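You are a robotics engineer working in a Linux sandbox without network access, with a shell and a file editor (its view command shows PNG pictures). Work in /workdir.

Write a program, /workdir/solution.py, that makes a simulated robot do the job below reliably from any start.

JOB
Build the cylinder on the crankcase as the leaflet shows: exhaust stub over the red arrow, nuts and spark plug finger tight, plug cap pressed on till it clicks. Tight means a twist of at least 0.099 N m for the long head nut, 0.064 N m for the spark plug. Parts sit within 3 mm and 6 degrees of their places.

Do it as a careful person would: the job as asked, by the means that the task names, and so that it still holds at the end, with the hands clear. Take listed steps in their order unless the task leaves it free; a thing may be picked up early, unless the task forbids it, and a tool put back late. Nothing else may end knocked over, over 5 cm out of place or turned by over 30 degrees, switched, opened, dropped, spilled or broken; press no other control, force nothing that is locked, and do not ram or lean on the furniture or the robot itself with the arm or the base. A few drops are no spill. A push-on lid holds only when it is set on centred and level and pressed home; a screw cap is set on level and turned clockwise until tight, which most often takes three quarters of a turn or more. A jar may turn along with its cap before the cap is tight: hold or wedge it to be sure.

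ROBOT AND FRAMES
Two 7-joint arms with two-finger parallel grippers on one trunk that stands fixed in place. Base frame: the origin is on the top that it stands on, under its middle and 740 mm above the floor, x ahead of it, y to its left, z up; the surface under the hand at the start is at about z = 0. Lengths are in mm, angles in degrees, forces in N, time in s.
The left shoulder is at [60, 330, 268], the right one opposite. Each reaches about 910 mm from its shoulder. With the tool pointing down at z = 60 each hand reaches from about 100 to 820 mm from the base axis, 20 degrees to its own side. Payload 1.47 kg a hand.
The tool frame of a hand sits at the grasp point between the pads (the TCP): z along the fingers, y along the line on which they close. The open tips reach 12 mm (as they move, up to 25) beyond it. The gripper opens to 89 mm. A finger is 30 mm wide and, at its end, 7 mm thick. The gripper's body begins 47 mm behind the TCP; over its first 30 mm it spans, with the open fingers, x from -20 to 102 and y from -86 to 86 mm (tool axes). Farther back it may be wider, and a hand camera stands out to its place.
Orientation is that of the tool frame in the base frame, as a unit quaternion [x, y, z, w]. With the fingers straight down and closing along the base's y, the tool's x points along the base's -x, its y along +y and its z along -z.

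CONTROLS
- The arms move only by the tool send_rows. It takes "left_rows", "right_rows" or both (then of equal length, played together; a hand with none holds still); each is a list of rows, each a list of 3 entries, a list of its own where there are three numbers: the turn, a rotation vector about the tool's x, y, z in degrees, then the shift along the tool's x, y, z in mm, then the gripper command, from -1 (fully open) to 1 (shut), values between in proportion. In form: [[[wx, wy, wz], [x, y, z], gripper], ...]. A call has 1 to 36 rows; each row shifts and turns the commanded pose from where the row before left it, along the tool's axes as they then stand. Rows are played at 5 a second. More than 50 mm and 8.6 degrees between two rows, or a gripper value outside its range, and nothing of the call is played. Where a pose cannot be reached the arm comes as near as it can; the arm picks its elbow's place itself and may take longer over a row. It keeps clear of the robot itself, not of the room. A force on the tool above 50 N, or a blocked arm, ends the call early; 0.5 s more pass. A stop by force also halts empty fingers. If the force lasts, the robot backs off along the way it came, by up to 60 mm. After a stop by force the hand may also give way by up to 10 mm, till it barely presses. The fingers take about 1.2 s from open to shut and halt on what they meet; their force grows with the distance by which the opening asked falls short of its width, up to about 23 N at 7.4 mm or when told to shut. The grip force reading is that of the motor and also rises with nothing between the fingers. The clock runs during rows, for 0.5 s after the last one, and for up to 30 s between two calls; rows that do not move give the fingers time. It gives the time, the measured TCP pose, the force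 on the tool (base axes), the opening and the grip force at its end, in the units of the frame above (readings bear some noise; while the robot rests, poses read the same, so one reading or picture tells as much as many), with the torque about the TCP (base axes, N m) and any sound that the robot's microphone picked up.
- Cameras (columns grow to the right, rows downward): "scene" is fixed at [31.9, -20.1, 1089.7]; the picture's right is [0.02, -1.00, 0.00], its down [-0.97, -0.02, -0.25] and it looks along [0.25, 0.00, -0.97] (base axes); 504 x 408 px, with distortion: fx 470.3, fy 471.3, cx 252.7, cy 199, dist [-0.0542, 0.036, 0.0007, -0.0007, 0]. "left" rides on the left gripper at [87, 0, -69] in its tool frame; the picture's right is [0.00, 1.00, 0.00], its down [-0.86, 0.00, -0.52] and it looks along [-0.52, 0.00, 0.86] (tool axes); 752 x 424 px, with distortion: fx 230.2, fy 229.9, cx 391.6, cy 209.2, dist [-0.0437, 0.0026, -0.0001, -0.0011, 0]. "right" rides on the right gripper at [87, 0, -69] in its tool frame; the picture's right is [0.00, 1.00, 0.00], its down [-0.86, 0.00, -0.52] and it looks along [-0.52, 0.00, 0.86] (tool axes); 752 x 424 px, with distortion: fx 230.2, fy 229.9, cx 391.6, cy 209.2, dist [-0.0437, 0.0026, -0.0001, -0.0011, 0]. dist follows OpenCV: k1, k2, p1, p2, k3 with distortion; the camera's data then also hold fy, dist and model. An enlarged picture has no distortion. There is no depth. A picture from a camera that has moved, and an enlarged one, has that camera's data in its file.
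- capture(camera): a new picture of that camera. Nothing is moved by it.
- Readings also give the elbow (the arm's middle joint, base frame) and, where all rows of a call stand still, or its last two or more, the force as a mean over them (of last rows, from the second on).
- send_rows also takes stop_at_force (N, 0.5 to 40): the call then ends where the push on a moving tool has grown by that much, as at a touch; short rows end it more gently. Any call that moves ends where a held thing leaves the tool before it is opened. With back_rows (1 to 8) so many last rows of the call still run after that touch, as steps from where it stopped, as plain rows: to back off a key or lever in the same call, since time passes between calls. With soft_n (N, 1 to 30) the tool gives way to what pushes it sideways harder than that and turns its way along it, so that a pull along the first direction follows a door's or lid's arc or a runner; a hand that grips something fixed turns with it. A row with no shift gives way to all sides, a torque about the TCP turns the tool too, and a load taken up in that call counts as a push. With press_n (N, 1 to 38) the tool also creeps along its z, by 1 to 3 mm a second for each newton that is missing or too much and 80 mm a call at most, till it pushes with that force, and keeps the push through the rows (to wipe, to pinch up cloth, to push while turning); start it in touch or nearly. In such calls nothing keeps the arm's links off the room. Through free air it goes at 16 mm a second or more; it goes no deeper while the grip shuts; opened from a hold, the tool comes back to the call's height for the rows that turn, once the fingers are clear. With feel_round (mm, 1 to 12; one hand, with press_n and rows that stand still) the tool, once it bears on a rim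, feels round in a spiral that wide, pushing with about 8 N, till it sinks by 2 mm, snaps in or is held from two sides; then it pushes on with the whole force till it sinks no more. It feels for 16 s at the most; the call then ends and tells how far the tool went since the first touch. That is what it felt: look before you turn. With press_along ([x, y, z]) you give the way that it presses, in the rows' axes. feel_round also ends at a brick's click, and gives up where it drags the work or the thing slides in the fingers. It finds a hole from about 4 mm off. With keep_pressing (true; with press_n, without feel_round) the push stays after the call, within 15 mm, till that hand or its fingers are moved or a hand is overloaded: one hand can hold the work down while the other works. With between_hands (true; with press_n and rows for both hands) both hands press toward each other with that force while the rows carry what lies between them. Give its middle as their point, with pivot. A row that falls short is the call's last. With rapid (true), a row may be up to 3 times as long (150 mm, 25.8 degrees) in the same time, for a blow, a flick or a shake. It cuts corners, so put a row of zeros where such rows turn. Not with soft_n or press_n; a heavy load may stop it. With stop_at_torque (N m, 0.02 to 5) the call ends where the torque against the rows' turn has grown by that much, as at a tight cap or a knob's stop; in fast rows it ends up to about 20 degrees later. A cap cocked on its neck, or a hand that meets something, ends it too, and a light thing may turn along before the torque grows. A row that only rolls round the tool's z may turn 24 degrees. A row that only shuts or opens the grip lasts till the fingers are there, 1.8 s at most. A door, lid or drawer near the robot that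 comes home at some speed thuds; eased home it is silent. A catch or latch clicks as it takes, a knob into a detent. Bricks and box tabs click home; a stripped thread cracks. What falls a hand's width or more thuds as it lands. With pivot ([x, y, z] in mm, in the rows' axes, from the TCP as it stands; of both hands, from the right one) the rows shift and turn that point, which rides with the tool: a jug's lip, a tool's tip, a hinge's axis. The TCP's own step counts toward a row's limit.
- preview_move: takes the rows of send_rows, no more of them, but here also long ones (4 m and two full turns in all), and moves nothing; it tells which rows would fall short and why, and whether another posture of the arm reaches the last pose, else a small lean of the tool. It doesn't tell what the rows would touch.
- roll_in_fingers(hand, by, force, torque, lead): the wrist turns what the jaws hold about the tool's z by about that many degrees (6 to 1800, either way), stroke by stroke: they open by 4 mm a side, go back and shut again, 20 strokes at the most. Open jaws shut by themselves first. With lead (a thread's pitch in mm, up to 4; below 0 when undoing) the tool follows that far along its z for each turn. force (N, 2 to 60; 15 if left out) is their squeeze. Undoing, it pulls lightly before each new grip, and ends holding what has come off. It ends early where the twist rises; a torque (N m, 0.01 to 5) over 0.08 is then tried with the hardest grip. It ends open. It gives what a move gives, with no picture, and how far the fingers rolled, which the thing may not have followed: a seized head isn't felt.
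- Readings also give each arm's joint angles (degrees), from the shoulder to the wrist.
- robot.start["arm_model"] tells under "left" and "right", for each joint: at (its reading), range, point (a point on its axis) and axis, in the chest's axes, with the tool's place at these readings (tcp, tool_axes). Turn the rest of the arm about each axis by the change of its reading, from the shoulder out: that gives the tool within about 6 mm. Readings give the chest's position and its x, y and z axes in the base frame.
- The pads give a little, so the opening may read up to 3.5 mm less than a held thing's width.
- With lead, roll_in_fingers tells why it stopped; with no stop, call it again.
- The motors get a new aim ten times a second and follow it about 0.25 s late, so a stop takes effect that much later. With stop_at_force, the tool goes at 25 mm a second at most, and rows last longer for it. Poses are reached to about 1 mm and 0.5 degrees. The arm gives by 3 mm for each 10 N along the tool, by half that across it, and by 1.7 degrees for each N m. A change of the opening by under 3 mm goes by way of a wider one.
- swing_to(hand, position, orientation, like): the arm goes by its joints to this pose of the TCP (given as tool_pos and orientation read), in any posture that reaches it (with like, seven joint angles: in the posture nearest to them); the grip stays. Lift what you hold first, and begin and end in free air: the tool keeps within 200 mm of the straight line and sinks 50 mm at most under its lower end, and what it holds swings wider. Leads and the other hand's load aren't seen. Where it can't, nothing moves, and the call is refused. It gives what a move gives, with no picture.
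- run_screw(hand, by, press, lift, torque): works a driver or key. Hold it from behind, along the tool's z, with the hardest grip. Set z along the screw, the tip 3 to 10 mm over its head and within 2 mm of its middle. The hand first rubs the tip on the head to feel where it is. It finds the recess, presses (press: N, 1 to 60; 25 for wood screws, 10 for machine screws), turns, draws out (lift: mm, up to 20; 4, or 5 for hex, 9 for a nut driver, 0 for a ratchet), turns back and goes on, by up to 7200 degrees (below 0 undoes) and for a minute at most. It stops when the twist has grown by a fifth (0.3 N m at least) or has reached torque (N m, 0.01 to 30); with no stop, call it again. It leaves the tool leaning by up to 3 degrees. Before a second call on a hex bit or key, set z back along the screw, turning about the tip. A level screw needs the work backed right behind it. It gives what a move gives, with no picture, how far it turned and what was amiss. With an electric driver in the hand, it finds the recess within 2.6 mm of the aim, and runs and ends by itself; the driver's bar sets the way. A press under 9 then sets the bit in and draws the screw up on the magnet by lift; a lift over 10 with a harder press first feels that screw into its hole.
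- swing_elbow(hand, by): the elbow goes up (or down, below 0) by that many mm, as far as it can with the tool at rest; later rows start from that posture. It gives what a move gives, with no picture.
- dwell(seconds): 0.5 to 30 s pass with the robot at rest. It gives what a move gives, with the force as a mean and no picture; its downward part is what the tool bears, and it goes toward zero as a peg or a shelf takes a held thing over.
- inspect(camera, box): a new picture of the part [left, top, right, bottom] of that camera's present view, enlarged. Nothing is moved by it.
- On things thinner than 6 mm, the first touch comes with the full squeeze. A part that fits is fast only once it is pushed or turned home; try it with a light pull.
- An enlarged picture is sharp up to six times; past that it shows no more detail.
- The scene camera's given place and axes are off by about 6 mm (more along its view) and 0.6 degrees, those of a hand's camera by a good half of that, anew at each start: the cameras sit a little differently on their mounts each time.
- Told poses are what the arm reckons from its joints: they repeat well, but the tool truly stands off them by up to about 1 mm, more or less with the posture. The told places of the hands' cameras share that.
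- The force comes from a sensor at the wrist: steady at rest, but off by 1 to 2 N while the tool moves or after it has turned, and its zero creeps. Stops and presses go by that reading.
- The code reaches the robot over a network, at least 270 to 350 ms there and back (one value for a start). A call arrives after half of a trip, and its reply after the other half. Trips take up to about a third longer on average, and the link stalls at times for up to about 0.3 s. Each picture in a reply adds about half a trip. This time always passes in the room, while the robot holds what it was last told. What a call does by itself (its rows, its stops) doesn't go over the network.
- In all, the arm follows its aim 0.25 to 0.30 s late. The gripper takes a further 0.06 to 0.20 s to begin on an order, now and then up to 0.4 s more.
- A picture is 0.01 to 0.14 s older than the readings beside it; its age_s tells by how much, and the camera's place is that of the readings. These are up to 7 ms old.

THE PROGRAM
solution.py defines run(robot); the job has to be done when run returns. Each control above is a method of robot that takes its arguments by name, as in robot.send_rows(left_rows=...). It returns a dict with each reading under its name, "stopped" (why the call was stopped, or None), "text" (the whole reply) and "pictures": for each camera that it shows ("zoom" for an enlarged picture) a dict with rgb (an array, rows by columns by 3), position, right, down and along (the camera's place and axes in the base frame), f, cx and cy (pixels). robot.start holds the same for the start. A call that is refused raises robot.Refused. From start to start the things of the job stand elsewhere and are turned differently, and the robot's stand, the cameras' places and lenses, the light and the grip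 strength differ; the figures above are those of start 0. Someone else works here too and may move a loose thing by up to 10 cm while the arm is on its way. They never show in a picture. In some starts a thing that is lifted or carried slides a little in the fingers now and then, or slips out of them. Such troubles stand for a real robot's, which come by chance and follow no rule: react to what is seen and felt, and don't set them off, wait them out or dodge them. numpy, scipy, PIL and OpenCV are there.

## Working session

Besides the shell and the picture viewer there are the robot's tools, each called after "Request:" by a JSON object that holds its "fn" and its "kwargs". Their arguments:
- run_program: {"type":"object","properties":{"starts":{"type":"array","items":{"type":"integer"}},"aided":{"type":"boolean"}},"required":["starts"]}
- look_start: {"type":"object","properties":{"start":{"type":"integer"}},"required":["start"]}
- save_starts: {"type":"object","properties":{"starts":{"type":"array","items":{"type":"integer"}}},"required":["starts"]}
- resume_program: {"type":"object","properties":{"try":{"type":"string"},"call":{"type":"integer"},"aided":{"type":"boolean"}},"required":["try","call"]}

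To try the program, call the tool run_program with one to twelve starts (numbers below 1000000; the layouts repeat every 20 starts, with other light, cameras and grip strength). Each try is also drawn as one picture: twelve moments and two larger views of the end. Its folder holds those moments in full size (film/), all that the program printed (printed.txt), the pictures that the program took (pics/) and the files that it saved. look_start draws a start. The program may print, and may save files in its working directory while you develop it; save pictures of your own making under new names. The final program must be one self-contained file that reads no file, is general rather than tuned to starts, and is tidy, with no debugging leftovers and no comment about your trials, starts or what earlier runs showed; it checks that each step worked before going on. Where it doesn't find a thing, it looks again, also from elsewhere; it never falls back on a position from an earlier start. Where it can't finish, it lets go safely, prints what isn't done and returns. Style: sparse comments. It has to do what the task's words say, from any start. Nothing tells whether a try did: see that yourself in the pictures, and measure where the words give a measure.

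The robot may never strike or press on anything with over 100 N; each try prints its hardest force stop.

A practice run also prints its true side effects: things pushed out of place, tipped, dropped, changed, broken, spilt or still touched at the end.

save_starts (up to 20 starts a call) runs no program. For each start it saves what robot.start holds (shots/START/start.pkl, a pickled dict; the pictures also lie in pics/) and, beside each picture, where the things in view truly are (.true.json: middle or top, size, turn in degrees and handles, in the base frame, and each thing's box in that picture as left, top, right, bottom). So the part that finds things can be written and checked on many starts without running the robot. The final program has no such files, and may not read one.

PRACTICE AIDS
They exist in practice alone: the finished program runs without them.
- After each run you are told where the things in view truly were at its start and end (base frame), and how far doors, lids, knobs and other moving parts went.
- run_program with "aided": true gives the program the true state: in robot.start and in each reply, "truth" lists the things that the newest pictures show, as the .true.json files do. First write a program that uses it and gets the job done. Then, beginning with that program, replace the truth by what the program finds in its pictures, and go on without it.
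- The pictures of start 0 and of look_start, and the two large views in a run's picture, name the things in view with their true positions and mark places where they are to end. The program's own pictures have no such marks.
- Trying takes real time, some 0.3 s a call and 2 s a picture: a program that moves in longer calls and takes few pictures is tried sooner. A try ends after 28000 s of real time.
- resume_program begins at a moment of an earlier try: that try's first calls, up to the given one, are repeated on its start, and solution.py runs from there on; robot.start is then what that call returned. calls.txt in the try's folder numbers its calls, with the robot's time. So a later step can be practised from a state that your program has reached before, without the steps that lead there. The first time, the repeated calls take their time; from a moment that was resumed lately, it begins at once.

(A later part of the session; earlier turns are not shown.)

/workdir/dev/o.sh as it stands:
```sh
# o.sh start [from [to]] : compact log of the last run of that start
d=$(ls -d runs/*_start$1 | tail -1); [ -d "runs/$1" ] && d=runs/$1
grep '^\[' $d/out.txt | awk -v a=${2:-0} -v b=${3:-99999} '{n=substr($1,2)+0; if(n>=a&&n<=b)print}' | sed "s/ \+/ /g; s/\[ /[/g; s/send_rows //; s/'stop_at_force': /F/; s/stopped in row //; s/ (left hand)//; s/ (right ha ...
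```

```bash
cd /workdir && W=220 sh dev/o.sh 63 | tail -60
```

```text
[298 920s] rec nut v67 [450.8 -269.4 20. ] 0.76 [449.5 -270.6 10. ] y178 t0.0 T[0.5 1.6 0. ] y177.2s
[298 920s] plan right fit 2.91 [449.5 -270.6 40.9] y-122 open 27 -> [271.8 59.5 196.5] y45
[301 930s] grasped 12.8 [-0.5 0. -0.4] [16.7 -4.1 -8.1 142.3 -0.8 41.6 131.6]
[303 935s] hold v68 [84. 87.] [-1.4 -0.9 -0. ] [-0. 0. 2.1] 12.8 T[-1. 1.6 -0. ] y-15.1s
[305 940s] > {F4} [8: touch] [273.4 62.0 203.9] [1.8 3.2 -2.5] 12.8
[306 958s] > {press_n: 3 feel_round: 3} [the right tool went since the first touch: [-0.7 -0.1 0.0]] [272.9 62.0 203.8] [3.5 -1.0 2.8] 12.8
[306 958s] lowered [-29.8 -27.5 173.3] y-15 t0.4 [45.9 -2.8 15.5 124.1 0.6 58.9 14.7]
[320 1051s] > roll_in_fingers {} [fingers rolled: 207.0 strokes: 4 stopped: the twist at the wrist rose to the torque asked for] [271.3 60.8 197.3] [-0.8 -5.5 -0.5] 21.2
[322 1052s] check v69 True 0.77 [-0.3 -0.5 0. ] y14 t0.0 T[-1.8 1.5 0.4] y62 t180
[322 1052s] == spark plug real 3014
[322 1052s] plan right fit 0.04 [213.6 -66.6 66.9] y120 open 28 -> [300.9 88.4 197.9] y120
[324 1057s] rec spark plug v70 [213.6 -66.6 42. ] 0.69 [213.2 -67.5 10. ] y46 t0.0 T[-0.2 1.5 -0. ] y-15 t0
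[326 1064s] rec spark plug v71 [213.2 -67.5 42. ] 0.65 [213.3 -67.4 10. ] y45 t0.0 T[-0.3 1.4 -0. ] y-15 t0
[326 1064s] tri [213.3 -67.5 10. ] y45 t0.0 T[-0.3 1.5 0. ] y-15 t0
[326 1064s] plan right fit 0.19 [213.3 -67.5 66.9] y105 open 28 -> [300.9 88.4 197.9] y105
[330 1079s] grasped 12.0 [0.4 0. 0.1] [32.4 -25.4 28.7 158.6 17. 45.4 -58.1]
[332 1083s] hold v72 [32. 54. 42. 49. 41.] [2.3 -0.9 -0.6] [0. -0.1 1.7] 12.0 T[-0.7 1.7 -0.4] y-14 t0
[334 1089s] > {F5} [8: touch] [301.8 86.8 204.3] [-2.4 0.5 0.7] 12.0
[335 1107s] > {press_n: 3 feel_round: 3} [the right tool went since the first touch: [-0.9 -0.2 0.8]] [300.8 86.4 205.3] [2.7 0.0 -0.9] 11.5
[335 1107s] lowered [-1.1 0.5 148.9] y41 t0.5 [29.5 3.8 31.3 117. -2.8 59.5 -40.9]
[347 1186s] > roll_in_fingers {} [fingers rolled: 233.0 strokes: 4 stopped: the twist at the wrist rose to the torque asked for] [300.8 89.5 199.0] [-1.3 -7.9 -0.6] 18.8
[349 1188s] check v73 True 0.62 [-1. -0.9 0. ] y48 t0.0 T[-0.9 0.6 0. ] y-28 t0
[349 1188s] == plug cap real 3419
[349 1188s] plan left fit 32.61 [290.1 -266.8 59. ] y-45 open 35 -> [300. 90.3 217.5] y-15
[354 1205s] plan left fit 18.6 [290.1 -266.8 59. ] y-45 open 35 -> [300. 90.3 217.5] y-15
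[356 1212s] rec plug cap v74 [290.1 -266.8 37.8] 0.86 [289.5 -262.8 10. ] T[0.5 -0.2 0.2] y11 t0
[356 1212s] plan left fit 18.01 [289.5 -262.8 59. ] y-45 open 35 -> [300. 90.3 217.5] y-15
[360 1221s] grasped 19.5 [0.1 0. 0.3] [53.4 40.6 21.5 80.8 -15.6 61.6 32.6]
[362 1226s] hold v75 [65. 65. 65. 24. 23.] [-0.6 0.5 0. ] [0. -0. 0.] 19.5 T[-0.1 0.3 -0.3] y42 t0
[364 1231s] > {F5} [9: touch] [300.2 89.5 242.6] [-0.5 -0.7 -0.7] 19.5
[365 1237s] > {press_n: 3 feel_round: 3} [the left tool went since the first touch: [-0.7 -0.4 -22.4] 4: it sank and bears again or is held from two sides] [299.8 89.3 219.2] [0.3 -0.3 0.6] 19.5
[365 1237s] lowered [-0.6 -1.2 169.9] y30 t0.3 [31. -25.6 12.9 142.4 5.9 62.7 25.1]
[366 1240s] > {} [heard: snap] [300.0 88.7 217.9] [-3.9 4.2 12.8] 19.5
[369 1244s] RECOVER Trouble(the left arm did not get there (out of reach)) [299.6 88.9 262.8] y-15 t179.7 27.5 [30.7 -27.5 12.4 136.6 5.7 70.3 25. ]
[373 1249s] rec plug cap v77 [172. 14. 48.9] 0.39 [195.6 15.1 32.8] T[104.4 73.9 135.4] y42 t0
[373 1249s] scan v76 missing [(plug cap 1)]
[379 1267s] scan v78 missing [(plug cap 1)]
[385 1283s] scan v79 missing [(plug cap 1)]
[387 1287s] scan v80 missing [(plug cap 1)]
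[389 1293s] scan v81 missing [(plug cap 1)]
[392 1298s] rec plug cap v83 [126. 50. 48.9] 0.26 [117.2 58.2 6.6] y-57 t68.3 az-147 T[204.4 44.9 179.1] y42 t0
[392 1298s] scan v82 missing [(plug cap 1)]
[398 1317s] scan v84 missing [(plug cap 1)]
[400 1321s] scan v85 missing [(plug cap 1)]
[402 1326s] scan v86 missing [(plug cap 1)]
[404 1332s] scan v87 missing [(plug cap 1)]
[406 1336s] scan v88 missing [(plug cap 1)]
[413 1351s] rec plug cap v90 [172. 12. 48.9] 0.35 [138.3 6.4 10.3] y51 t92.7 az-39 T[140.2 100.2 187. ] y42 t0
[413 1351s] scan v89 missing [(plug cap 1)]
[419 1368s] scan v91 missing [(plug cap 1)]
[421 1372s] scan v92 missing [(plug cap 1)]
[423 1377s] scan v93 missing [(plug cap 1)]
[425 1383s] scan v94 missing [(plug cap 1)]
[431 1400s] scan v95 missing [(plug cap 1)]
[433 1404s] scan v96 missing [(plug cap 1)]
[435 1409s] scan v97 missing [(plug cap 1)]
[438 1415s] rec plug cap v99 [124. 48. 48.9] 0.3 [110.6 55.3 9.7] y-60 t87.5 az-150 T[213.6 47.5 185.1] y42 t0
[438 1415s] scan v98 missing [(plug cap 1)]
[438 1415s] RECOVER None [468.8 59.7 351.6] y60 t179.7 88.8 [20.8 2.6 13. 93.8 -0.4 83.6 93.6]
[438 1415s] end real 3681
```

```bash
cd /workdir && cat dev/debug.py; d=$(ls -d runs/*_start63 | tail -1); ls $d; sed -n '364,372p' $d/calls.txt | cut -c1-700
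```

```text
# ---- development only ----
import pickle, sys, traceback, time as _time
_OUT=open('out.txt','w'); _N=[0]; _T=[0.0]; _V=[0]; _TRUTH=[None]; _T0=_time.time()
np.set_printoptions(precision=1,suppress=True,linewidth=200)
def ps(T): return f'{T[:3,3]} y{heading(T[:3,0]):.0f} t{tilt_of(T):.1f}'+(f' az{heading(T[:3,2]):.0f}' if 15<tilt_of(T)<170 else '')
def _s(x):
    if isinstance(x,np.ndarray) and x.shape==(4,4): return ps(x)
    if isinstance(x,(float,np.floating)): return round(float(x),2)
    return x
def log(*a):
    print(f'[{_N[0]} {_T[0]:.0f}s]',*map(_s,a),file=_OUT); _OUT.flush()
_SEEN=set()
class Spy:
    def __init__(s,r): s.r=r; s.start=r.start; s.Refused=r.Refused
    def __getattr__(s,n):
        if n.startswith('__'): raise AttributeError(n)
        def f(**k):
            _N[0]+=1
            try: r=getattr(s.r,n)(**k)
            except s.Refused as e:
                log('  REFUSED',n,e); raise
            _T[0]=r.get('time',_T[0]); _TRUTH[0]=r.get('truth',_TRUTH[0])
            ex=[l.split('; the commanded')[0].replace('the force on the tool changed by as much as was asked','touch') for l in r['text'].split('\n') if not l.startswith(('left_','right_','chest','time','head pan')) and 'joints allow' not in l and 'of its own' not in l and 'every row is in reach' not in l]
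            side=k.get('hand') or ('left' if 'left_rows' in k else 'right')
            ex=[l for l in ex if not l.startswith(('hardest','stops so')) or (l not in _SEEN and not _SEEN.add(l))]
            if ex or r['stopped']: log('  >',n,{a:b for a,b in k.items() if 'rows' not in a and n=='send_rows'},ex,*[r.get(side+x) for x in('_tool_pos','_wrist_force','_finger_gap')])
            return r
        return f
_picture=Arm.picture
def _pic(self,*a):
    v=_picture(self,*a); _V[0]+=1; v.id=_V[0]; v.truth=_TRUTH[0]
    pickle.dump(dict(png=cv2.imencode('.png',v.rgb.astype('u1'))[1],f=v.f,centre=v.centre,told=v.told,mount=self.mount,tool=self.tool,gap=self.gap,case=self.case,side=self.side,call=_N[0],balance=self.balance,truth=_TRUTH[0],held=self.held,wide=not a,by=[f.name for f in traceback.extract_stack()][-6:-1]),open(f'v{v.id:03d}.pkl','wb'))
    return v
Arm.picture=_pic
def _wrap(owner,name,after=None,before=None):
    old=owner[name] if isinstance(owner,dict) else getattr(owner,name)
    def f(*a,**k):
        if before: before(*a,**k)
        t=_time.process_time(); r=old(*a,**k); t=_time.process_time()-t
        if after: after(r,t,*a,**k)
        return r
    if isinstance(owner,dict): owner[name]=f
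    else: setattr(owner,name,f)
_NAMES={'head':'cylinder head','plug cap':'plug cap','spark plug':'spark'}
def _tr(kind,T):
    if not _TRUTH[0] or T is None: return ''
    c=apply(T,kind.middle+(-8*X if kind is barrel else 0)); ts=[t for t in _TRUTH[0] if _NAMES.get(kind.name,kind.name) in t['name']]
    if not ts: return 'TRUE none'
    t=min(ts,key=lambda t:norm(t['centre']-c)); return f"TRUE d{t['centre']-c} y{wrap(t['yaw']+90):.0f} t{t['tilt']}"
_M=[]
_wrap(globals(),'match',lambda r,t,v,s,T:_M.append((r,T)))
_wrap(Scene,'recognise',lambda r,t,s,v,k,p,g=None:log(' rec',k.name,f'v{v.id}',p,r[0],r[1],_tr(k,r[1]),f'{t:.1f}s'))
_wrap(Scene,'triangulated',lambda r,t,s,k,v,p:log(' tri',r,_tr(k,r)))
_wrap(Job,'gauge_camera',lambda r,t,j,a,c:log('cal',a.side,a.mount,a.case))
_wrap(globals(),'calibrate',lambda r,t,*a:log('calibrate miss',r[2]))
_wrap(globals(),'find_leaflet',lambda r,t,*a:log('leaflet',r))
_wrap(Job,'find_crankcase',lambda r,t,*a:log('crankcase',r,_M[-1][0],f'{t:.1f}s'))
_wrap(Scene,'scan',lambda r,t,s,w,l:log('scan',f'v{w.id}','missing',[(k.name,s.missing(k)) for k in STEPS if s.missing(k)],f'{t:.1f}s'))
_wrap(globals(),'plan_grasp',lambda r,t,*a:log(' plan',r.arm.side,r.grip.use,r.cost,r.way[-1],'open',r.grip.opening,'->',r.goal@r.grip.hand,f'{t:.1f}s'))
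_wrap(globals(),'route',lambda r,t,*a:t>1 and log('  route',len(r),f'{t:.1f}s'))
_H=[None]
def _gb(j,a): _H[0]=a.held; _M.clear()
_wrap(Job,'gauge_hold',lambda r,t,j,a:log(' hold',f'v{_V[0]}',np.array([m[0]*100 for m in _M]).round(),apply(a.held,a.load.kind.middle)-apply(_H[0],a.load.kind.middle),turn_of(a.held@inv(_H[0])),a.gap,_tr(a.load.kind,a.tool@a.held),f'{t:.1f}s'),_gb)
_wrap(Job,'lower',lambda r,t,j,a,g:log(' lowered',inv(a.case)@a.tool@a.held,a.joints))
_wrap(Job,'grasp',lambda r,t,j,p,pl:log(' grasped',pl.arm.gap,(pl.arm.held-inv(pl.grip.hand))[:3,3],pl.arm.joints))
_wrap(Job,'put_down',lambda r,t,j,a,g:log(' put down',g,a.joints))
_wrap(Job,'seen_at',lambda r,t,j,a,k,g:log(' check',f'v{_V[0]}',r,best_of(_M)[0],inv(g)@best_of(_M)[1],_tr(k,g)),lambda *a:_M.clear())
_wrap(Job,'recover',None,lambda j:log('RECOVER',repr(sys.exc_info()[1]),j.active.tool,j.active.gap,j.active.joints))
def _save(j):
    rs=j.robot; j.robot=None
    for a in j.arms: a.robot=None
    st=dict(arms=[{k:v for k,v in a.__dict__.items() if k not in('reply','lens','load')}|dict(lens={k:v for k,v in a.lens.items() if k!='rgb'}) for a in j.arms],active=j.active and j.active.side,case=j.scene.case,leaflet=j.scene.leaflet.solids,done=[k.name for k in j.scene.done],parts=[(p.kind.name,p.pose) for p in j.scene.parts],n=_N[0],v=_V[0])
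    j.robot=rs
    for a in j.arms: a.robot=rs
    pickle.dump(st,open(f'state{_N[0]}.pkl','wb'))
_wrap(Job,'step',None,lambda j,k,s:(log('==',k.name,f'real {_time.time()-_T0:.0f}'),_save(j)))
_run=run
def run(robot):
    try: _run(Spy(robot))
    except BaseException as e: log(traceback.format_exc()[-1500:] if not isinstance(e,RuntimeError) else e); print("DEV ABORT",repr(e))
    finally: log('end',f'real {_time.time()-_T0:.0f}')
calls.txt
film
film.png
out.txt
pics
printed.txt
solution.py
state102.pkl
state115.pkl
state134.pkl
state148.pkl
state161.pkl
state174.pkl
state193.pkl
state227.pkl
state256.pkl
state283.pkl
state322.pkl
state349.pkl
state40.pkl
state55.pkl
state69.pkl
state89.pkl
v001.pkl
v002.pkl
v003.pkl
v004.pkl
v005.pkl
v006.pkl
v007.pkl
v008.pkl
v009.pkl
v010.pkl
v011.pkl
v012.pkl
v013.pkl
v014.pkl
v015.pkl
v016.pkl
v017.pkl
v018.pkl
v019.pkl
v020.pkl
v021.pkl
v022.pkl
v023.pkl
v024.pkl
v025.pkl
v026.pkl
v027.pkl
v028.pkl
v029.pkl
v030.pkl
v031.pkl
v032.pkl
v033.pkl
v034.pkl
v035.pkl
v036.pkl
v037.pkl
v038.pkl
v039.pkl
v040.pkl
v041.pkl
v042.pkl
v043.pkl
v044.pkl
v045.pkl
v046.pkl
v047.pkl
v048.pkl
v049.pkl
v050.pkl
v051.pkl
v052.pkl
v053.pkl
v054.pkl
v055.pkl
v056.pkl
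v057.pkl
v058.pkl
v059.pkl
v060.pkl
v061.pkl
v062.pkl
v063.pkl
v064.pkl
v065.pkl
v066.pkl
v067.pkl
v068.pkl
v069.pkl
v070.pkl
v071.pkl
v072.pkl
v073.pkl
v074.pkl
v075.pkl
v076.pkl
v077.pkl
v078.pkl
v079.pkl
v080.pkl
v081.pkl
v082.pkl
v083.pkl
v084.pkl
v085.pkl
v086.pkl
v087.pkl
v088.pkl
v089.pkl
v090.pkl
v091.pkl
v092.pkl
v093.pkl
v094.pkl
v095.pkl
v096.pkl
v097.pkl
v098.pkl
v099.pkl
364 1231.3 s send_rows
365 1237.2 s send_rows
366 1239.5 s send_rows
367 1240.8 s send_rows
368 1242.6 s send_rows
369 1244.3 s send_rows
370 1245.5 s send_rows
371 1249.4 s send_rows
372 1249.8 s inspect
```

```bash
cd /workdir && for s in 61 72 76 79; do echo "--- $s"; W=230 sh dev/o.sh $s | grep -B5 RECOVER | grep -v " scan " | head -48; done
```

```text
--- 61
[51 135s] == dowel real 290
[51 135s] plan right stand 44.41 [260.9 -424.6 39.9] y-45 t160.0 az135 open 24 -> [451.7 -420.2 39.8] y-45 t160.0 az135
[53 144s] rec dowel v24 [259.8 -423.5 17. ] 0.65 [260.5 -423.4 10. ] T[0.5 0.4 -0. ] y-72 t0
[53 144s] plan right stand 44.34 [261.6 -424.5 39.9] y-45 t160.0 az135 open 24 -> [451.7 -420.2 39.8] y-45 t160.0 az135
[54 153s] > {F4} [18: touch] [260.9 -426.0 38.9] [-0.2 0.4 0.9] 24.0
[55 155s] RECOVER Trouble(the fingers missed the dowel) [260.8 -426. 38.8] y-45 t159.9 az136 0.0 [-2.4 -9.9 -28.6 161.6 0.3 46.6 15.1]
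--
[108 300s] rec barrel v38 [432.2 55. 43. ] 0.83 [432.2 54.8 10. ] y-180 t0.0 T[0.8 0.2 0. ] y-180 t0
[110 304s] rec barrel v39 [432.2 54.8 43. ] 0.93 [432.6 55.1 10. ] y-180 t0.0 T[0.4 -0.1 -0. ] y-180 t0
[110 304s] plan right fit 4.56 [432. 84.8 78.7] y-180 open 42 -> [299.4 -90.1 141.7] y0
[114 315s] grasped 30.0 [0.6 0. 0.2] [43.2 22.7 5.6 104.2 -2.6 53.3 -130.5]
[115 317s] > {} [7: the held thing left the tool] [427.5 77.4 267.7] [0.2 0.5 2.4] 0.0
[115 317s] RECOVER Trouble(the right arm did not get there (7: the held thing left the tool; the commanded pose is now the measured one)) [427.5 77.4 267.7] y-180 t179.7 0.0 [41.3 14.2 7.7 92.7 -2.2 73.1 -130.7]
--
[405 1311s] grasped 20.0 [0.2 0. -0.1] [-10. 5.2 37.2 132.7 -4.7 43.3 135.4]
[407 1315s] hold v82 [66. 64. 64. 64. 41.] [0.1 -0.7 -0. ] [-0. 0. 0.] 20.0 T[0.5 -0.4 0.4] y127 t1
[409 1322s] > {F5} [13: touch] [299.8 -60.1 218.5] [0.6 -0.5 1.3] 20.0
[409 1322s] lowered [1.2 -0.4 169.6] y30 t0.3 [2.6 -27.4 41.1 138. 19.2 64.7 107. ]
[410 1324s] > {} [heard: snap] [299.9 -60.2 217.2] [-3.2 -6.7 15.2] 20.0
[413 1329s] RECOVER Trouble(the right arm did not get there (out of reach)) [298.6 -59.8 262.4] y-75 t179.9 27.6 [2.9 -29.6 38.4 132.6 18.6 72.3 106.8]
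--
[486 1508s] rec plug cap v110 [122. 6. 48.9] 0.22 [121.9 11.5 6.5] y-101 t68.8 az169 T[203.5 -77.5 179.4] y127 t0
[486 1508s] RECOVER None [467.5 -60.4 351.7] y-60 t179.4 88.8 [22.9 2.4 10.5 94. 0. 83.5 93.1]
--- 72
[89 211s] check v31 True 0.89 [-0.4 0.1 -0.1] y-1 t0.4 T[-1.7 -0.3 0.5] y-1 t0
[90 211s] check v32 True 0.88 [-0.4 0.1 -0.1] y-1 t0.4 T[-1.7 -0.3 0.5] y-1 t0
[90 211s] == barrel real 383
[90 211s] plan right fit 1.84 [365.8 130.6 78.7] y-180 open 42 -> [250.7 -39.7 141.7] y180
[92 217s] rec barrel v33 [365.7 160.6 43. ] 0.21 [381.4 151.4 11.5] y87 t2.3 T[-7.8 -49.5 -1.7] y-3 t0
[92 217s] RECOVER Trouble(the barrel is not where it was seen) [366.3 130.2 127.8] y-180 t179.7 42.0 [54.9 21.8 1.5 105.5 -0.4 52.9 -123.4]
--
[223 490s] > preview_move {} [left hand would fall short: row 6 7 8 (row 6: the arm would meet the other arm; short by 8.0 mm and 0.0 degrees; another posture of the arm reaches the last pose)] None None None
[224 490s] > preview_move {} [left hand would fall short: row 5 6 7 (row 5: the arm would meet the other arm; short by 36.0 mm and 1.0 degrees; another posture of the arm reaches the last pose)] None None None
[225 490s] > preview_move {} [left hand would fall short: row 5 6 7 (row 5: the arm would meet the other arm; short by 42.0 mm and 1.0 degrees; another posture of the arm reaches the last pose)] None None None
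[225 490s] plan left fit 48.28 [210.2 -304.6 42. ] y150 open 28 -> [220.6 -38.3 189. ] y165
[226 506s] > {} [left hand out of reach approached as far as the arm can: row 20 (row 20: the arm would meet the other arm; short by 14.0 mm and 1.0 degrees)] [217.7 -292.0 222.4] [-1.8 3.8 -5.7] 27.6
[226 506s] RECOVER Trouble(the left arm did not get there (out of reach)) [217.7 -292. 222.4] y151 t179.8 27.6 [48.6 44.2 46.5 66. -30.7 81.8 -118.1]
--
[452 1302s] plan right fit 0.3 [400.3 -368.9 59. ] y-30 open 35 -> [250.7 -9.7 217.5] y30
[454 1305s] rec plug cap v80 [400.3 -368.9 37.8] 0.88 [399.8 -367.3 10. ] T[0.2 -0.7 0.2] y-81 t0
[454 1305s] plan right fit 0.14 [399.8 -367.3 59. ] y-30 open 35 -> [250.7 -9.7 217.5] y30
[457 1314s] grasped 19.9 [-0. 0. 0.3] [5.4 -14.5 -11.9 152.8 -4.7 41. 27.3]
[458 1317s] > {} [heard: thud 14: the held thing left the tool] [319.7 -74.9 254.2] [0.6 -0.3 0.4] 0.0
[458 1317s] RECOVER Trouble(the right arm did not get there (14: the held thing left the tool; the commanded pose is now the measured one)) [319.7 -74.9 254.2] y15 t179.3 0.0 [31.5 -22.1 11.8 134. 4.1 67.5 25.7]
--
[470 1343s] hold v84 [61. 68. 68. 32. 69.] [-1.8 0.7 -0. ] [-0. 0. -0.] 19.6 T[0.3 0.8 1.1] y-28 t0
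[472 1348s] > {F5} [9: touch] [251.6 -8.3 243.4] [-0.1 -0.3 0.0] 19.6
[473 1355s] > {press_n: 3 feel_round: 3} [the right tool went since the first touch: [-1.0 -1.1 -23.8] 4: it sank and bears again or is held from two sides] [250.6 -9.3 218.8] [-0.1 -0.5 1.2] 19.6
[473 1355s] lowered [-1.7 -1.2 169.7] y30 t0.6 [38. -18.7 19.5 136.3 7.3 62. 23.4]
[474 1358s] > {} [heard: snap] [250.8 -9.4 217.3] [-3.5 -5.7 12.6] 19.6
[477 1362s] RECOVER Trouble(the right arm did not get there (out of reach)) [250.3 -9.1 262.5] y30 t179.7 27.6 [37.7 -20.9 18.8 130.8 7.3 69.5 23.2]
--
[542 1523s] RECOVER None [471.7 -60.3 349.1] y-60 t179.6 88.8 [20.9 2.6 12.8 94.1 -0.7 83.3 94.1]
--- 76
[75 169s] plan left stand 103.65 [119. -255.8 29.7] y45 t156.0 az-135 open 24 -> [304.2 -133.4 39.8] y-15 t156.0 az165
[82 191s] plan left stand 89.66 [119. -255.8 29.7] y45 t156.0 az-135 open 24 -> [304.2 -133.4 39.8] y-15 t156.0 az165
[84 206s] rec dowel v31 [111.8 -262.9 7. ] 0.67 [111.5 -265. 0. ] T[0.5 1. -0. ] y-49 t0
[86 206s] plan left stand 95.73 [118.7 -257.8 29.7] y45 t156.0 az-135 open 24 -> [304.2 -133.4 39.8] y-15 t156.0 az165
[87 220s] > {F4} [21: touch] [122.9 -256.9 29.5] [-0.2 -0.4 0.4] 23.6
[87 220s] RECOVER Trouble(the fingers met something on their way to the dowel) [122.9 -256.9 29.5] y45 t156.1 az-135 23.6 [55.5 36. 26.1 112.6 14.3 22.4 108.1]
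--
[98 248s] plan left stand 185.29 [118.6 -255.9 29.7] y45 t156.0 az-135 open 24 -> [304.2 -133.4 39.8] y-15 t156.0 az165
[104 267s] plan left stand 171.3 [118.6 -255.9 29.7] y45 t156.0 az-135 open 24 -> [304.2 -133.4 39.8] y-15 t156.0 az165
[106 283s] rec dowel v36 [111.5 -263.1 7. ] 0.68 [111.4 -265.2 0. ] T[0.6 1.2 -0. ] y-49 t0
[108 283s] plan left stand 177.13 [118.5 -258. 29.7] y45 t156.0 az-135 open 24 -> [304.2 -133.4 39.8] y-15 t156.0 az165
[109 297s] > {F4} [21: touch] [122.4 -258.8 29.7] [0.0 -0.1 0.5] 23.6
[109 297s] RECOVER Trouble(the fingers met something on their way to the dowel) [122.4 -258.8 29.7] y45 t156.0 az-134 23.6 [55.7 36.1 26. 112.5 14.4 22.1 107.8]
--
[295 721s] > preview_move {} [left hand would fall short: row 7 8 (row 7: the arm would meet the other arm; short by 5.0 mm and 0.0 degrees; another posture of the arm reaches the last pose)] None None None
[296 721s] > preview_move {} [left hand would fall short: row 6 7 8 (row 6: the arm would meet the other arm; short by 11.0 mm and 0.0 degrees; another posture of the arm reaches the last pose)] None None None
[297 721s] > preview_move {} [left hand would fall short: row 8 9 10 (row 8: the arm would meet the other arm; short by 10.0 mm and 0.0 degrees; another posture of the arm reaches the last pose)] None None None
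[298 721s] plan left fit 41.26 [218.4 -304. 38. ] y0 open 28 -> [229.6 -37.1 185. ] y15
[299 735s] > {} [left hand out of reach approached as far as the arm can: row 12 (row 12: the arm would meet the other arm; short by 5.0 mm and 0.0 degrees)] [221.1 -300.0 220.4] [0.0 -0.2 -0.6] 27.7
[299 735s] RECOVER Trouble(the left arm did not get there (out of reach)) [221.1 -300. 220.4] y0 t179.7 27.7 [57.8 41.6 30.6 63.6 -20.4 79.7 86. ]
--
[349 790s] check v70 True 0.82 [-0.7 -0.6 0. ] T[0.1 0.3 0.2] y8 t0
[349 790s] == nut real 1495
[349 790s] plan left fit 9.32 [257.7 -190. 40.9] y-4 open 27 -> [221.2 18.7 196.5] y-0
[351 796s] rec nut v71 [257.7 -190. 20. ] 0.88 [258. -191.5 10. ] y-1 t0.0 T[0. 0.5 -0. ] y179 t0
[351 796s] plan left fit 9.14 [258. -191.5 40.9] y-1 open 27 -> [221.2 18.7 196.5] y-0
[354 806s] RECOVER Trouble(the nut slipped from the fingers) [258. -191. 112.7] y-1 0.0 [39.5 28. 33.9 104.5 -19.1 53.2 80.5]
--
[540 1551s] rec plug cap v96 [366.5 110.5 20.3] 0.84 [367.2 85.2 19.6] y-178 t90.1 az92 T[-0.4 0. 0.4] y-88 t90
[540 1551s] tri [367.3 84. 20. ] y-178 t90.0 az92 T[-0.6 1.2 0. ] y-88 t90
[540 1551s] plan right stand 2.11 [366.4 118.9 41.6] y92 t150.0 az-88 open 33.6 -> [347.7 218. 44.8] y30 t120.0 az30
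[544 1565s] grasped 19.8 [-0.2 0. -0.1] [60.3 54.1 7.6 54.2 -18.6 99.4 -23.9]
[546 1574s] > {F3} [9: the held thing left the tool] [348.3 218.4 88.9] [0.0 -0.1 0.2] 0.0
[546 1574s] RECOVER Trouble(the plug cap slipped from the fingers) [348.3 218.4 88.9] y30 t119.9 az30 0.0 [91.7 30.8 -24.5 115.7 -112.4 28.4 149. ]
--
[563 1615s] grasped 20.1 [-0.1 0. 0.1] [18.6 -18.4 -0.3 156.4 -0.3 41.6 18.4]
[565 1620s] hold v101 [69. 69. 69. 35. 69.] [-0.1 -0.5 0. ] [0. -0. -0.] 20.1 T[0.2 -0.1 0.5] y-119 t0
[567 1626s] > {F5} [13: touch] [250.5 -11.0 218.9] [-0.2 0.7 0.6] 20.1
[567 1626s] lowered [1. 0.3 169.8] y-45 t0.5 [39.8 -15.4 19.8 133.5 5.4 61.1 11.3]
[568 1628s] > {} [heard: snap] [250.4 -10.3 217.4] [-4.1 7.8 13.7] 20.1
[571 1633s] RECOVER Trouble(the left arm did not get there (out of reach)) [250.4 -10.3 262.7] y-46 t179.5 27.7 [39.7 -17.8 19.1 128.3 5.7 68.4 10.3]
--
[636 1788s] RECOVER None [470.4 59.1 350.6] y60 t179.7 88.5 [21.7 2.6 12. 93.8 -0.6 83.4 94. ]
--- 79
[386 1192s] hold v75 [69. 70. 70. 26. 24.] [0.4 0.9 -0. ] [0. 0. 0.] 19.6 T[-0.3 -2. -0.3] y143 t0
[388 1198s] > {F5} [9: touch] [300.3 -57.8 242.0] [-1.8 0.1 -1.1] 19.6
[389 1204s] > {press_n: 3 feel_round: 3} [the right tool went since the first touch: [-1.2 0.0 -16.5] 4: it sank and bears again or is held from two sides] [299.4 -57.7 218.6] [-0.6 -0.1 0.6] 19.6
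[389 1204s] lowered [-0.3 -0.2 169.6] y105 t1.0 [9.3 -25.6 36. 138.6 15.6 63. 110.3]
[390 1207s] > {} [heard: snap] [299.3 -57.6 217.3] [-4.8 -4.7 13.0] 19.6
[393 1212s] RECOVER Trouble(the right arm did not get there (out of reach)) [299.5 -58.2 262.8] y-75 t179.2 28.1 [9.2 -27.6 33.8 132.9 15.2 70.7 109.8]
--
[461 1373s] rec plug cap v98 [124. -2. 48.9] 0.24 [109.6 -6.2 6.6] y-131 t69.4 az139 T[210. -68.9 179.6] y143 t0
[461 1373s] RECOVER None [469.4 -56.7 351.2] y-60 t179.6 88.8 [22. 2.5 11.9 94. -0.6 83.3 93.9]
```

```bash
cd /workdir && W=200 sh dev/o.sh 61 55 80 | head -16; echo; W=200 sh dev/o.sh 61 115 135 | head -14; echo ---76;  W=200 sh dev/o.sh 76 109 135 | grep -v preview| head -14; for s in 67 73; do echo "--- $s"; W=230 sh dev/o.sh $s | grep -B14 RECOVER | grep -v " scan " | head -16; done
```

```text
[55 155s] RECOVER Trouble(the fingers missed the dowel) [260.8 -426. 38.8] y-45 t159.9 az136 0.0 [-2.4 -9.9 -28.6 161.6 0.3 46.6 15.1]
[60 166s] rec dowel v26 [292. -374. 19.8] 0.76 [290.4 -375.3 10. ] T[1.6 0.3 -0. ] y-83 t0
[60 166s] scan v25 missing []
[60 166s] plan right stand 44.17 [291.5 -376.4 39.9] y-45 t160.0 az135 open 24 -> [451.7 -420.2 39.8] y-45 t160.0 az135
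[62 174s] rec dowel v27 [290.4 -375.3 17. ] 0.64 [291. -375.2 10. ] T[1. 0.2 -0. ] y-83 t0
[62 174s] plan right stand 44.09 [292.1 -376.3 39.9] y-45 t160.0 az135 open 24 -> [451.7 -420.2 39.8] y-45 t160.0 az135
[65 187s] grasped 10.8 [0.4 0. -0.6] [-1.4 -16.9 -19.5 151.8 3.3 62.4 23.7]
[67 194s] > {F3} [17: touch] [451.0 -418.9 39.5] [-0.1 -0.4 0.5] 10.8
[69 198s] put down [450.6 -419.1 9.9] [-1.3 14.5 -19. 117.2 13.8 68.5 17.2]
[69 198s] plan right fit 11.21 [450.6 -419.1 41.9] y-30 open 24 -> [328.4 -89.1 96.9] y30
[71 203s] rec dowel v28 [450.6 -419.1 17. ] 0.67 [449.9 -419. 10. ] T[1.1 0. -0. ] y-83 t0
[71 203s] plan right fit 11.01 [449.9 -419. 41.9] y-30 open 24 -> [328.4 -89.1 96.9] y30
[74 216s] grasped 10.8 [0. 0. 0.8] [3.6 -3.3 -16.4 141.2 -1.6 41.7 18.3]
[76 220s] hold v29 [85. 89.] [1.4 -0.7 0. ] [0. 0. 0.] 10.8 T[1.1 0.2 0.4] y-23 t0
[78 225s] > {F5} [11: touch] [328.2 -89.5 199.5] [0.7 1.8 -0.8] 10.8
[79 234s] > {press_n: 3 feel_round: 3} [the right tool went since the first touch: [0.2 0.7 -46.5]] [328.5 -89.4 151.3] [0.1 0.6 -0.3] 10.8

[115 317s] > {} [7: the held thing left the tool] [427.5 77.4 267.7] [0.2 0.5 2.4] 0.0
[115 317s] RECOVER Trouble(the right arm did not get there (7: the held thing left the tool; the commanded pose is now the measured one)) [427.5 77.4 267.7] y-180 t179.7 0.0 [41.3 14.2 7.7 92.7 -2.2 7
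[119 325s] rec barrel v41 [440. 60. 56.2] 0.77 [433.7 57.7 10. ] y180 t0.0 T[1.3 0.4 -0. ] y-180 t0
[119 325s] scan v40 missing []
[119 325s] plan right fit 4.91 [433.6 27.7 78.7] y-0 open 42 -> [299.4 -30.1 141.7] y-180
[121 332s] rec barrel v42 [433.7 57.7 43. ] 0.79 [434.7 57.4 10. ] y180 t0.0 T[0.3 0.6 -0. ] y-180 t0
[121 332s] plan right fit 4.31 [434.6 27.4 78.7] y-0 open 42 -> [299.4 -30.1 141.7] y-180
[125 341s] grasped 30.0 [0.6 0. 0.4] [29.8 16.4 14.8 114.3 -5.1 50.4 47.3]
[127 346s] hold v43 [77. 77.] [0.9 -0.5 0.2] [-0. 0.3 -0.1] 30.0 T[0.9 0.2 0.4] y0 t1
[129 354s] lowered [-0.1 -0.5 73.3] y0 t0.3 [37.2 -9.4 14.2 141.9 2.7 47.3 -130.7]
[132 358s] check v44 True 0.77 [0.1 -0. 0.6] y0 t0.2 T[1.6 0.1 0. ] y0 t0
[132 358s] == head gasket real 652
[132 358s] plan left fit 15.28 [409.6 245.9 32.9] y0 open 74 -> [300.5 -59.1 154.9] y0
---76
[109 297s] > {F4} [21: touch] [122.4 -258.8 29.7] [0.0 -0.1 0.5] 23.6
[109 297s] RECOVER Trouble(the fingers met something on their way to the dowel) [122.4 -258.8 29.7] y45 t156.0 az-134 23.6 [55.7 36.1 26. 112.5 14.4 22.1 107.8]
[113 309s] rec dowel v38 [462. -4. 19.8] 0.2 [456. -15.4 5.4] y90 t90.0 az0 T[-242. 34.3 66.6] y20 t0
[113 309s] rec dowel v38 [432. 2. 19.8] 0.0 None
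[113 309s] rec dowel v38 [432. -40. 19.8] 0.0 None
[114 309s] rec dowel v39 [162. 202. 19.8] 0.08 [150.9 206.3 5.4] y0 t90.1 az-90 T[70.1 -180.3 66.6] y20 t0
[114 309s] scan v37 missing [(dowel 1)]
[121 324s] rec dowel v41 [124. -260. 19.8] 0.79 [111.8 -262.8 -0. ] T[0.2 -1.2 0. ] y-49 t0
[121 324s] scan v40 missing []
[121 324s] plan left stand 263.09 [119. -255.6 29.7] y45 t156.0 az-135 open 24 -> [304.2 -133.4 39.8] y-15 t156.0 az165
[127 346s] plan left stand 249.07 [119. -255.6 29.7] y45 t156.0 az-135 open 24 -> [304.2 -133.4 39.8] y-15 t156.0 az165
[129 360s] rec dowel v42 [111.8 -262.8 7. ] 0.57 [111.5 -265.4 0. ] T[0.5 1.4 -0. ] y-49 t0
[131 360s] plan left stand 259.16 [120.8 -256.1 28.7] y45 t160.0 az-135 open 24 -> [307.2 -134.2 39.5] y-15 t160.0 az165
--- 67
[80 205s] check v30 True 0.45 [0.6 1. 0. ] T[0.5 0.5 0. ] y36 t0
[80 205s] == base gasket real 430
[80 205s] plan right fit 43.49 [282.3 345.4 27.9] y90 open 88.8 -> [299.1 41.9 82.9] y90
[85 220s] plan right fit 29.49 [282.3 345.4 27.9] y90 open 88.8 -> [299.1 41.9 82.9] y90
[87 227s] rec base gasket v31 [282.3 345.4 17.5] 1.0 [281.7 346.7 17. ] T[1.3 -1.7 0.5] y0 t0
[87 227s] plan left fit 63.32 [280. 346.7 32. ] y-0 t160.0 az180 open 88.8 -> [299.6 41.3 87. ] y-90 t160.0 az90
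[92 246s] plan left fit 49.33 [280. 346.7 32. ] y-0 t160.0 az180 open 88.8 -> [299.6 41.3 87. ] y-90 t160.0 az90
[94 251s] rec base gasket v32 [281.7 346.7 17.5] 1.0 [282.3 344.6 17. ] T[0.7 0.4 0.5] y0 t0
[94 251s] plan right fit 43.39 [282.3 344.6 27.9] y90 open 88.8 -> [299.1 41.9 82.9] y90
[99 266s] plan right fit 29.39 [282.3 344.6 27.9] y90 open 88.8 -> [299.1 41.9 82.9] y90
[101 273s] rec base gasket v33 [282.3 344.6 17.5] 1.0 [281.6 346.8 17. ] T[1.4 -1.8 0.5] y0 t0
[101 273s] plan left fit 63.32 [279.9 346.8 32. ] y-0 t160.0 az180 open 88.8 -> [299.6 41.3 87. ] y-90 t160.0 az90
[106 291s] plan left fit 49.32 [279.9 346.8 32. ] y-0 t160.0 az180 open 88.8 -> [299.6 41.3 87. ] y-90 t160.0 az90
[108 295s] rec base gasket v34 [281.6 346.8 17.5] 0.97 [282.1 344.6 17. ] T[0.9 0.4 0.5] y0 t0
[108 295s] RECOVER Trouble(no grasp was found for the base gasket) [304.1 346.1 104.3] y-0 t159.8 az180 88.9 [10.4 -16.1 -13.7 153.5 -4.9 62.4 0.9]
[108 295s] plan right fit 43.39 [282.1 344.6 27.9] y90 open 88.8 -> [299.1 41.9 82.9] y90
--- 73
[73 174s] check v33 True 0.66 [-0.4 0.7 -0. ] T[-0.6 -1.2 0. ] y-54 t0
[73 174s] == base gasket real 343
[73 174s] plan right fit 28.65 [282.5 345.2 27.9] y90 open 88.8 -> [300.5 41. 82.9] y90
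[75 180s] rec base gasket v34 [282.5 345.2 17.5] 1.0 [283.5 345.8 17. ] T[-0.5 -0.8 0.5] y0 t0
[75 180s] plan left fit 67.26 [281.8 345.8 32. ] y0 t160.0 az-180 open 88.8 -> [300.2 41. 87. ] y-90 t160.0 az90
[80 199s] plan left fit 53.27 [281.8 345.8 32. ] y0 t160.0 az-180 open 88.8 -> [300.2 41. 87. ] y-90 t160.0 az90
[82 203s] rec base gasket v35 [283.5 345.8 17.5] 1.0 [282.1 344.7 17. ] T[0.9 0.3 0.5] y0 t0
[82 203s] plan right fit 43.42 [282.1 344.7 27.9] y90 open 88.8 -> [300.5 41. 82.9] y90
[87 218s] plan right fit 29.43 [282.1 344.7 27.9] y90 open 88.8 -> [300.5 41. 82.9] y90
[89 224s] rec base gasket v36 [282.1 344.7 17.5] 1.0 [283.5 346. 17. ] T[-0.5 -1. 0.5] y0 t0
[89 224s] plan left fit 67.3 [281.9 346. 32. ] y0 t160.0 az-180 open 88.8 -> [300.2 41. 87. ] y-90 t160.0 az90
[94 242s] plan left fit 53.3 [281.9 346. 32. ] y0 t160.0 az-180 open 88.8 -> [300.2 41. 87. ] y-90 t160.0 az90
[96 246s] rec base gasket v37 [283.5 346. 17.5] 1.0 [282.6 344.8 17. ] T[0.4 0.2 0.5] y0 t0
[96 246s] plan right fit 43.43 [282.6 344.8 27.9] y90 open 88.8 -> [300.5 41. 82.9] y90
[101 262s] RECOVER Trouble(no grasp was found for the base gasket) [389.5 -209.6 399.8] y-0 t179.8 88.5 [19.2 -22.7 0.7 110.9 0.2 91.9 19.9]
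[101 262s] plan right fit 29.43 [282.6 344.8 27.9] y90 open 88.8 -> [300.5 41. 82.9] y90
```

```bash
cd /workdir && for s in 60; do echo "--- $s"; W=250 sh dev/o.sh $s | grep -v "preview_move" | grep -B6 RECOVER | grep -v " scan " | head -50; done;  W=250 sh dev/o.sh 60 | grep -n hardest
```

```text
--- 60
[50 119s] > {press_n: 3 feel_round: 3} [the right tool went since the first touch: [0.5 -0.6 -47.4]] [220.2 18.0 159.2] [0.4 0.1 0.0] 10.6
[50 119s] lowered [-27.7 28. 126.9] y30 t0.5 [45. -11.7 20. 140.6 4.7 50.8 1.6]
[53 122s] check v26 True 0.36 [-1.9 -0.3 0. ] T[0.7 -0.4 0. ] y38 t0
[53 122s] == dowel real 234
[56 122s] plan right fit 44.16 [141.4 39.1 31.9] y0 open 24 -> [270.3 -34.3 96.9] y-30
[58 131s] rec dowel v27 [150.4 39.1 7. ] 0.37 [149.2 39.9 -0. ] T[0.8 0.1 0. ] y-86 t0
[58 131s] RECOVER Trouble(the dowel is not where it was seen) [139.4 40.4 112.9] y-0 23.9 [38.2 -8.9 39.6 145.3 8.5 41.9 71.2]
--
[223 552s] > {press_n: 3 feel_round: 3} [the left tool went since the first touch: [-2.2 2.4 -8.3] 4: it sank and bears again or is held from two sides] [279.5 20.6 189.4] [0.1 -0.1 0.7] 16.0
[223 552s] lowered [26.6 30.7 168.2] y15 t0.7 [28.8 -15.7 24.4 138.3 8. 56.9 63.1]
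[226 555s] check v61 True 0.71 [-0.4 0.9 0. ] T[-1.5 1. 0.2] y15 t0
[226 555s] == washer real 1143
[247 555s] plan left fit 41.22 [217.4 -303.6 38. ] y0 open 28 -> [230.3 -36.9 185. ] y15
[248 570s] > {} [left hand out of reach approached as far as the arm can: row 12 (row 12: the arm would meet the other arm; short by 6.0 mm and 0.0 degrees)] [221.3 -297.8 220.4] [-0.2 0.0 -0.1] 27.7
[248 570s] RECOVER Trouble(the left arm did not get there (out of reach)) [221.3 -297.8 220.4] y0 t179.8 27.7 [57.2 41.4 31.1 64.1 -20.2 79.7 85.8]
--
[356 859s] plan left stand 56.13 [147.7 -270. 30.6] y-9 t145.0 az171 open 28.8 -> [379.1 -48.9 37.5] y-123 t124.4 az-123
[358 872s] rec nut v71 [140.1 -268.8 5.9] 0.75 [131. -269.3 6. ] y80 t90.9 az-8 T[1.1 -0.3 1.1] y172 t90
[360 875s] rec nut v72 [140.9 -270.7 5.9] 0.61 [133.2 -269.1 7. ] y81 t90.1 az-9 T[-1. -0.4 0. ] y172 t90
[360 875s] tri [132.2 -269.4 6.5] y81 t90.0 az-9 T[-0. -0.1 0.5] y172 t90
[362 875s] plan left stand 47.65 [150. -272.1 30.1] y-9 t145.0 az171 open 28.8 -> [378.7 -50.1 37.6] y-123 t125.0 az-123
[364 887s] > {F4} ["left hand out of reach approached as far as the arm can: row 20 (row 20: the arm would meet the robots body; short by 4.0 mm and 0.0 degrees)"] [161.4 -273.7 46.1] [0.3 -0.2 0.1] 28.5
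[364 887s] RECOVER Trouble(the fingers met something on their way to the nut) [161.4 -273.7 46.1] y-9 t145.0 az171 28.5 [93.5 64. -45.2 64.7 65.7 95. 37.3]
--
[398 993s] > {press_n: 3 feel_round: 3} [the right tool went since the first touch: [-0.2 -0.7 -2.4] 4: it sank and bears again or is held from two sides] [276.7 18.1 203.3] [0.0 -0.2 0.5] 12.9
[398 993s] lowered [29.9 28.1 172.5] y150 t0.2 [45. -9.9 12.7 131.6 2.3 58.2 28.1]
[412 1082s] > roll_in_fingers {} [fingers rolled: 218.0 strokes: 4 stopped: the twist at the wrist rose to the torque asked for] [278.7 19.4 197.8] [1.7 0.4 1.9] 21.3
[414 1083s] check v80 True 0.68 [0.8 -0.2 0. ] y12 t0.0 T[0.7 0.8 0.4] y-79 t0
[414 1083s] == nut real 2699
[414 1083s] plan left stand 141.92 [146.4 -269.7 30.8] y-9 t150.0 az171 open 28.8 -> [380.8 -356.4 36.4] y-32 t119.8 az-32
[425 1106s] RECOVER HemmedIn(no hand can get at the nut) [389.9 209.6 399.9] y-0 t179.7 88.9 [20.6 -22.8 -0.3 111. -0.3 91.7 20.1]
[425 1106s] RECOVER HemmedIn(no hand can get at the nut) [389.9 209.6 399.9] y-0 t179.7 88.9 [20.6 -22.8 -0.3 111. -0.3 91.7 20.1]
[425 1106s] RECOVER HemmedIn(no hand can get at the nut) [389.9 209.6 399.9] y-0 t179.7 88.9 [20.6 -22.8 -0.3 111. -0.3 91.7 20.1]
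[425 1106s] RECOVER HemmedIn(no hand can get at the nut) [389.9 209.6 399.9] y-0 t179.7 88.9 [20.6 -22.8 -0.3 111. -0.3 91.7 20.1]
[425 1106s] RECOVER HemmedIn(no hand can get at the nut) [389.9 209.6 399.9] y-0 t179.7 88.9 [20.6 -22.8 -0.3 111. -0.3 91.7 20.1]
62:[95 229s] > {press_n: 3 feel_round: 3} [the right tool went since the first touch: [-0.9 -0.1 -16.4] stops so far: 1 the hardest at 50 N 4: the force on the tool passed its limit at 50 N (the readings are from after the stop)] [246.7 -8.3 111.6] [-0.
```

```bash
cd /workdir && W=260 sh dev/o.sh 60 90 100; echo; W=200 sh dev/o.sh 60 340 366 | cut -c1-220 | tail -14;  echo; W=200 sh dev/o.sh 60 414 425 | cut -c1-220 | head -9; for s in 61 63 68 69 71 72 76 77 79; do W=200 sh dev/o.sh $s | awk '/== barrel/{p=1} /== head gasket/{p=0} p' | grep -E " > |lowered" | grep -v preview; done
```

```text
[90 206s] grasped 80.2 [-0.2 0. 0.8] [51.9 47.4 34. 76.3 -27.2 64.1 89.2]
[92 210s] hold v35 [75. 75.] [2.1 0.8 -0.6] [-0.2 -0.1 0.3] 80.2 T[0.8 0.1 0.9] y0 t0
[94 215s] > {F3} [10: touch] [247.5 -8.3 180.5] [-0.4 0.1 0.0] 80.2
[95 229s] > {press_n: 3 feel_round: 3} [the right tool went since the first touch: [-0.9 -0.1 -16.4] stops so far: 1 the hardest at 50 N 4: the force on the tool passed its limit at 50 N (the readings are from after the stop)] [246.7 -8.3 111.6] [-0.3 -0.8 -0.
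[96 230s] > {F3} [1: touch] [246.6 -8.2 111.8] [0.3 0.0 -0.1] 80.2
[96 230s] lowered [-0.6 0.8 100.7] y0 t0.4 [19.4 -10.8 41. 147.1 10.6 40.9 51.8]
[99 234s] check v36 False 0.34 [-0.7 0.6 0.3] y-0 t2.0 T[-1.2 2.7 7.5] y0 t0

[352 857s] > roll_in_fingers {} [fingers rolled: 155.0 strokes: 3 stopped: the twist at the wrist rose to the torque asked for] [278.8 -38.7 198.6] [4.8 3.6 -2.4] 21.3
[354 859s] check v70 True 0.75 [0. 0.3 0. ] y39 t0.0 T[-0.7 0. 0.4] y82 t0
[354 859s] == nut real 2246
[356 859s] plan left stand 56.13 [147.7 -270. 30.6] y-9 t145.0 az171 open 28.8 -> [379.1 -48.9 37.5] y-123 t124.4 az-123
[358 872s] rec nut v71 [140.1 -268.8 5.9] 0.75 [131. -269.3 6. ] y80 t90.9 az-8 T[1.1 -0.3 1.1] y172 t90
[360 875s] rec nut v72 [140.9 -270.7 5.9] 0.61 [133.2 -269.1 7. ] y81 t90.1 az-9 T[-1. -0.4 0. ] y172 t90
[360 875s] tri [132.2 -269.4 6.5] y81 t90.0 az-9 T[-0. -0.1 0.5] y172 t90
[362 875s] > preview_move {} ["left hand would fall short: row 4 (row 4: the arm would meet the robots body; short by 22.0 mm and 0.0 degrees; no clear posture reaches the last pose from here)"] None 
[362 875s] plan left stand 47.65 [150. -272.1 30.1] y-9 t145.0 az171 open 28.8 -> [378.7 -50.1 37.6] y-123 t125.0 az-123
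[364 887s] > {F4} ["left hand out of reach approached as far as the arm can: row 20 (row 20: the arm would meet the robots body; short by 4.0 mm and 0.0 degrees)"] [161.4 -273.7 46.1] [0.3 -0.2 0.1] 2
[364 887s] RECOVER Trouble(the fingers met something on their way to the nut) [161.4 -273.7 46.1] y-9 t145.0 az171 28.5 [93.5 64. -45.2 64.7 65.7 95. 37.3]

[414 1083s] check v80 True 0.68 [0.8 -0.2 0. ] y12 t0.0 T[0.7 0.8 0.4] y-79 t0
[414 1083s] == nut real 2699
[414 1083s] plan left stand 141.92 [146.4 -269.7 30.8] y-9 t150.0 az171 open 28.8 -> [380.8 -356.4 36.4] y-32 t119.8 az-32
[420 1106s] > preview_move {} ["left hand would fall short: row 9 (row 9: the arm would meet the robots body; short by 38.0 mm and 0.0 degrees; no clear posture reaches the last pose from here)"] None
[421 1106s] > preview_move {} ["left hand would fall short: row 9 (row 9: the arm would meet the robots body; short by 57.0 mm and 0.0 degrees; no clear posture reaches the last pose from here)"] None
[422 1106s] > preview_move {} ["left hand would fall short: row 9 (row 9: the arm would meet the robots body; short by 48.0 mm and 0.0 degrees; no clear posture reaches the last pose from here)"] None
[423 1106s] > preview_move {} ["left hand would fall short: row 9 (row 9: the arm would meet the robots body; short by 31.0 mm and 0.0 degrees; no clear posture reaches the last pose from here)"] None
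[424 1106s] > preview_move {} ["left hand would fall short: row 9 (row 9: the arm would meet the robots body; short by 47.0 mm and 0.0 degrees; no clear posture reaches the last pose from here)"] None
[425 1106s] > preview_move {} ["left hand would fall short: row 9 (row 9: the arm would meet the robots body; short by 35.0 mm and 0.0 degrees; no clear posture reaches the last pose from here)"] None
[115 317s] > {} [7: the held thing left the tool] [427.5 77.4 267.7] [0.2 0.5 2.4] 0.0
[129 354s] lowered [-0.1 -0.5 73.3] y0 t0.3 [37.2 -9.4 14.2 141.9 2.7 47.3 -130.7]
[99 240s] lowered [-0.4 0.3 72.8] y0 t0.2 [39.3 -22.9 9.7 154.2 4.8 48.6 -44.8]
[129 322s] > {F12} [24: touch] [251.2 -39.6 172.4] [-0.7 -0.1 -4.8] 30.0
[130 336s] > {press_n: 3 feel_round: 3} [the right tool went since the first touch: [-0.7 -1.0 -4.0] 4: it sank and bears again or is held from two sides] [250.0 -40.5 142.1] [0.1 2.1 -4.8] 30.0
[130 336s] lowered [-0.3 -1. 73.3] y-1 t0.3 [48.6 -16.9 8.2 149.3 3.1 47.4 -124.8]
[104 225s] lowered [-0.2 1.2 72.8] y0 t0.2 [40.4 -3.7 14.1 136.4 1.7 46.8 53.4]
[124 318s] lowered [0.3 0. 72.8] y0 t0.1 [25.6 -1.9 34.8 133.9 1.1 47.6 -31. ]
[119 282s] lowered [0.3 -0.2 73. ] y-0 t0.2 [33.5 -3.9 29.3 134.5 2. 49.9 61.2]
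[186 505s] > {F12} [24: touch] [219.7 -8.8 172.5] [0.3 -0.3 -5.0] 30.0
[187 513s] > {press_n: 3 feel_round: 3} [the right tool went since the first touch: [-0.4 -1.0 -30.7] 4: it sank and bears again or is held from two sides] [219.8 -10.0 141.7] [0.2 0.2 -2.5] 30.0
[187 513s] lowered [0.4 -1. 73.3] y-1 t0.4 [37.6 -16.1 25.9 147.4 9.1 47.3 -33. ]
[198 509s] > {F12} [24: touch] [300.2 10.3 173.3] [-0.5 -0.3 -5.3] 30.0
[199 516s] > {press_n: 3 feel_round: 3} [the right tool went since the first touch: [-1.0 -1.0 -21.2] 4: it sank and bears again or is held from two sides] [299.8 9.5 146.7] [0.2 0.2 -5.2] 30.0
[200 517s] lowered [-0.1 -0.1 73.1] y0 t0.2 [7.7 -5.1 46.7 136. 5.1 47.4 -129. ]
[90 214s] > {F12} [28: touch] [300.2 -89.7 142.7] [-0.7 -0.5 -4.7] 30.0
[90 214s] lowered [-0.3 -0.2 73.4] y0 t0.1 [50.6 -18.6 -5.7 150.9 -2.3 47.3 -133. ]
```

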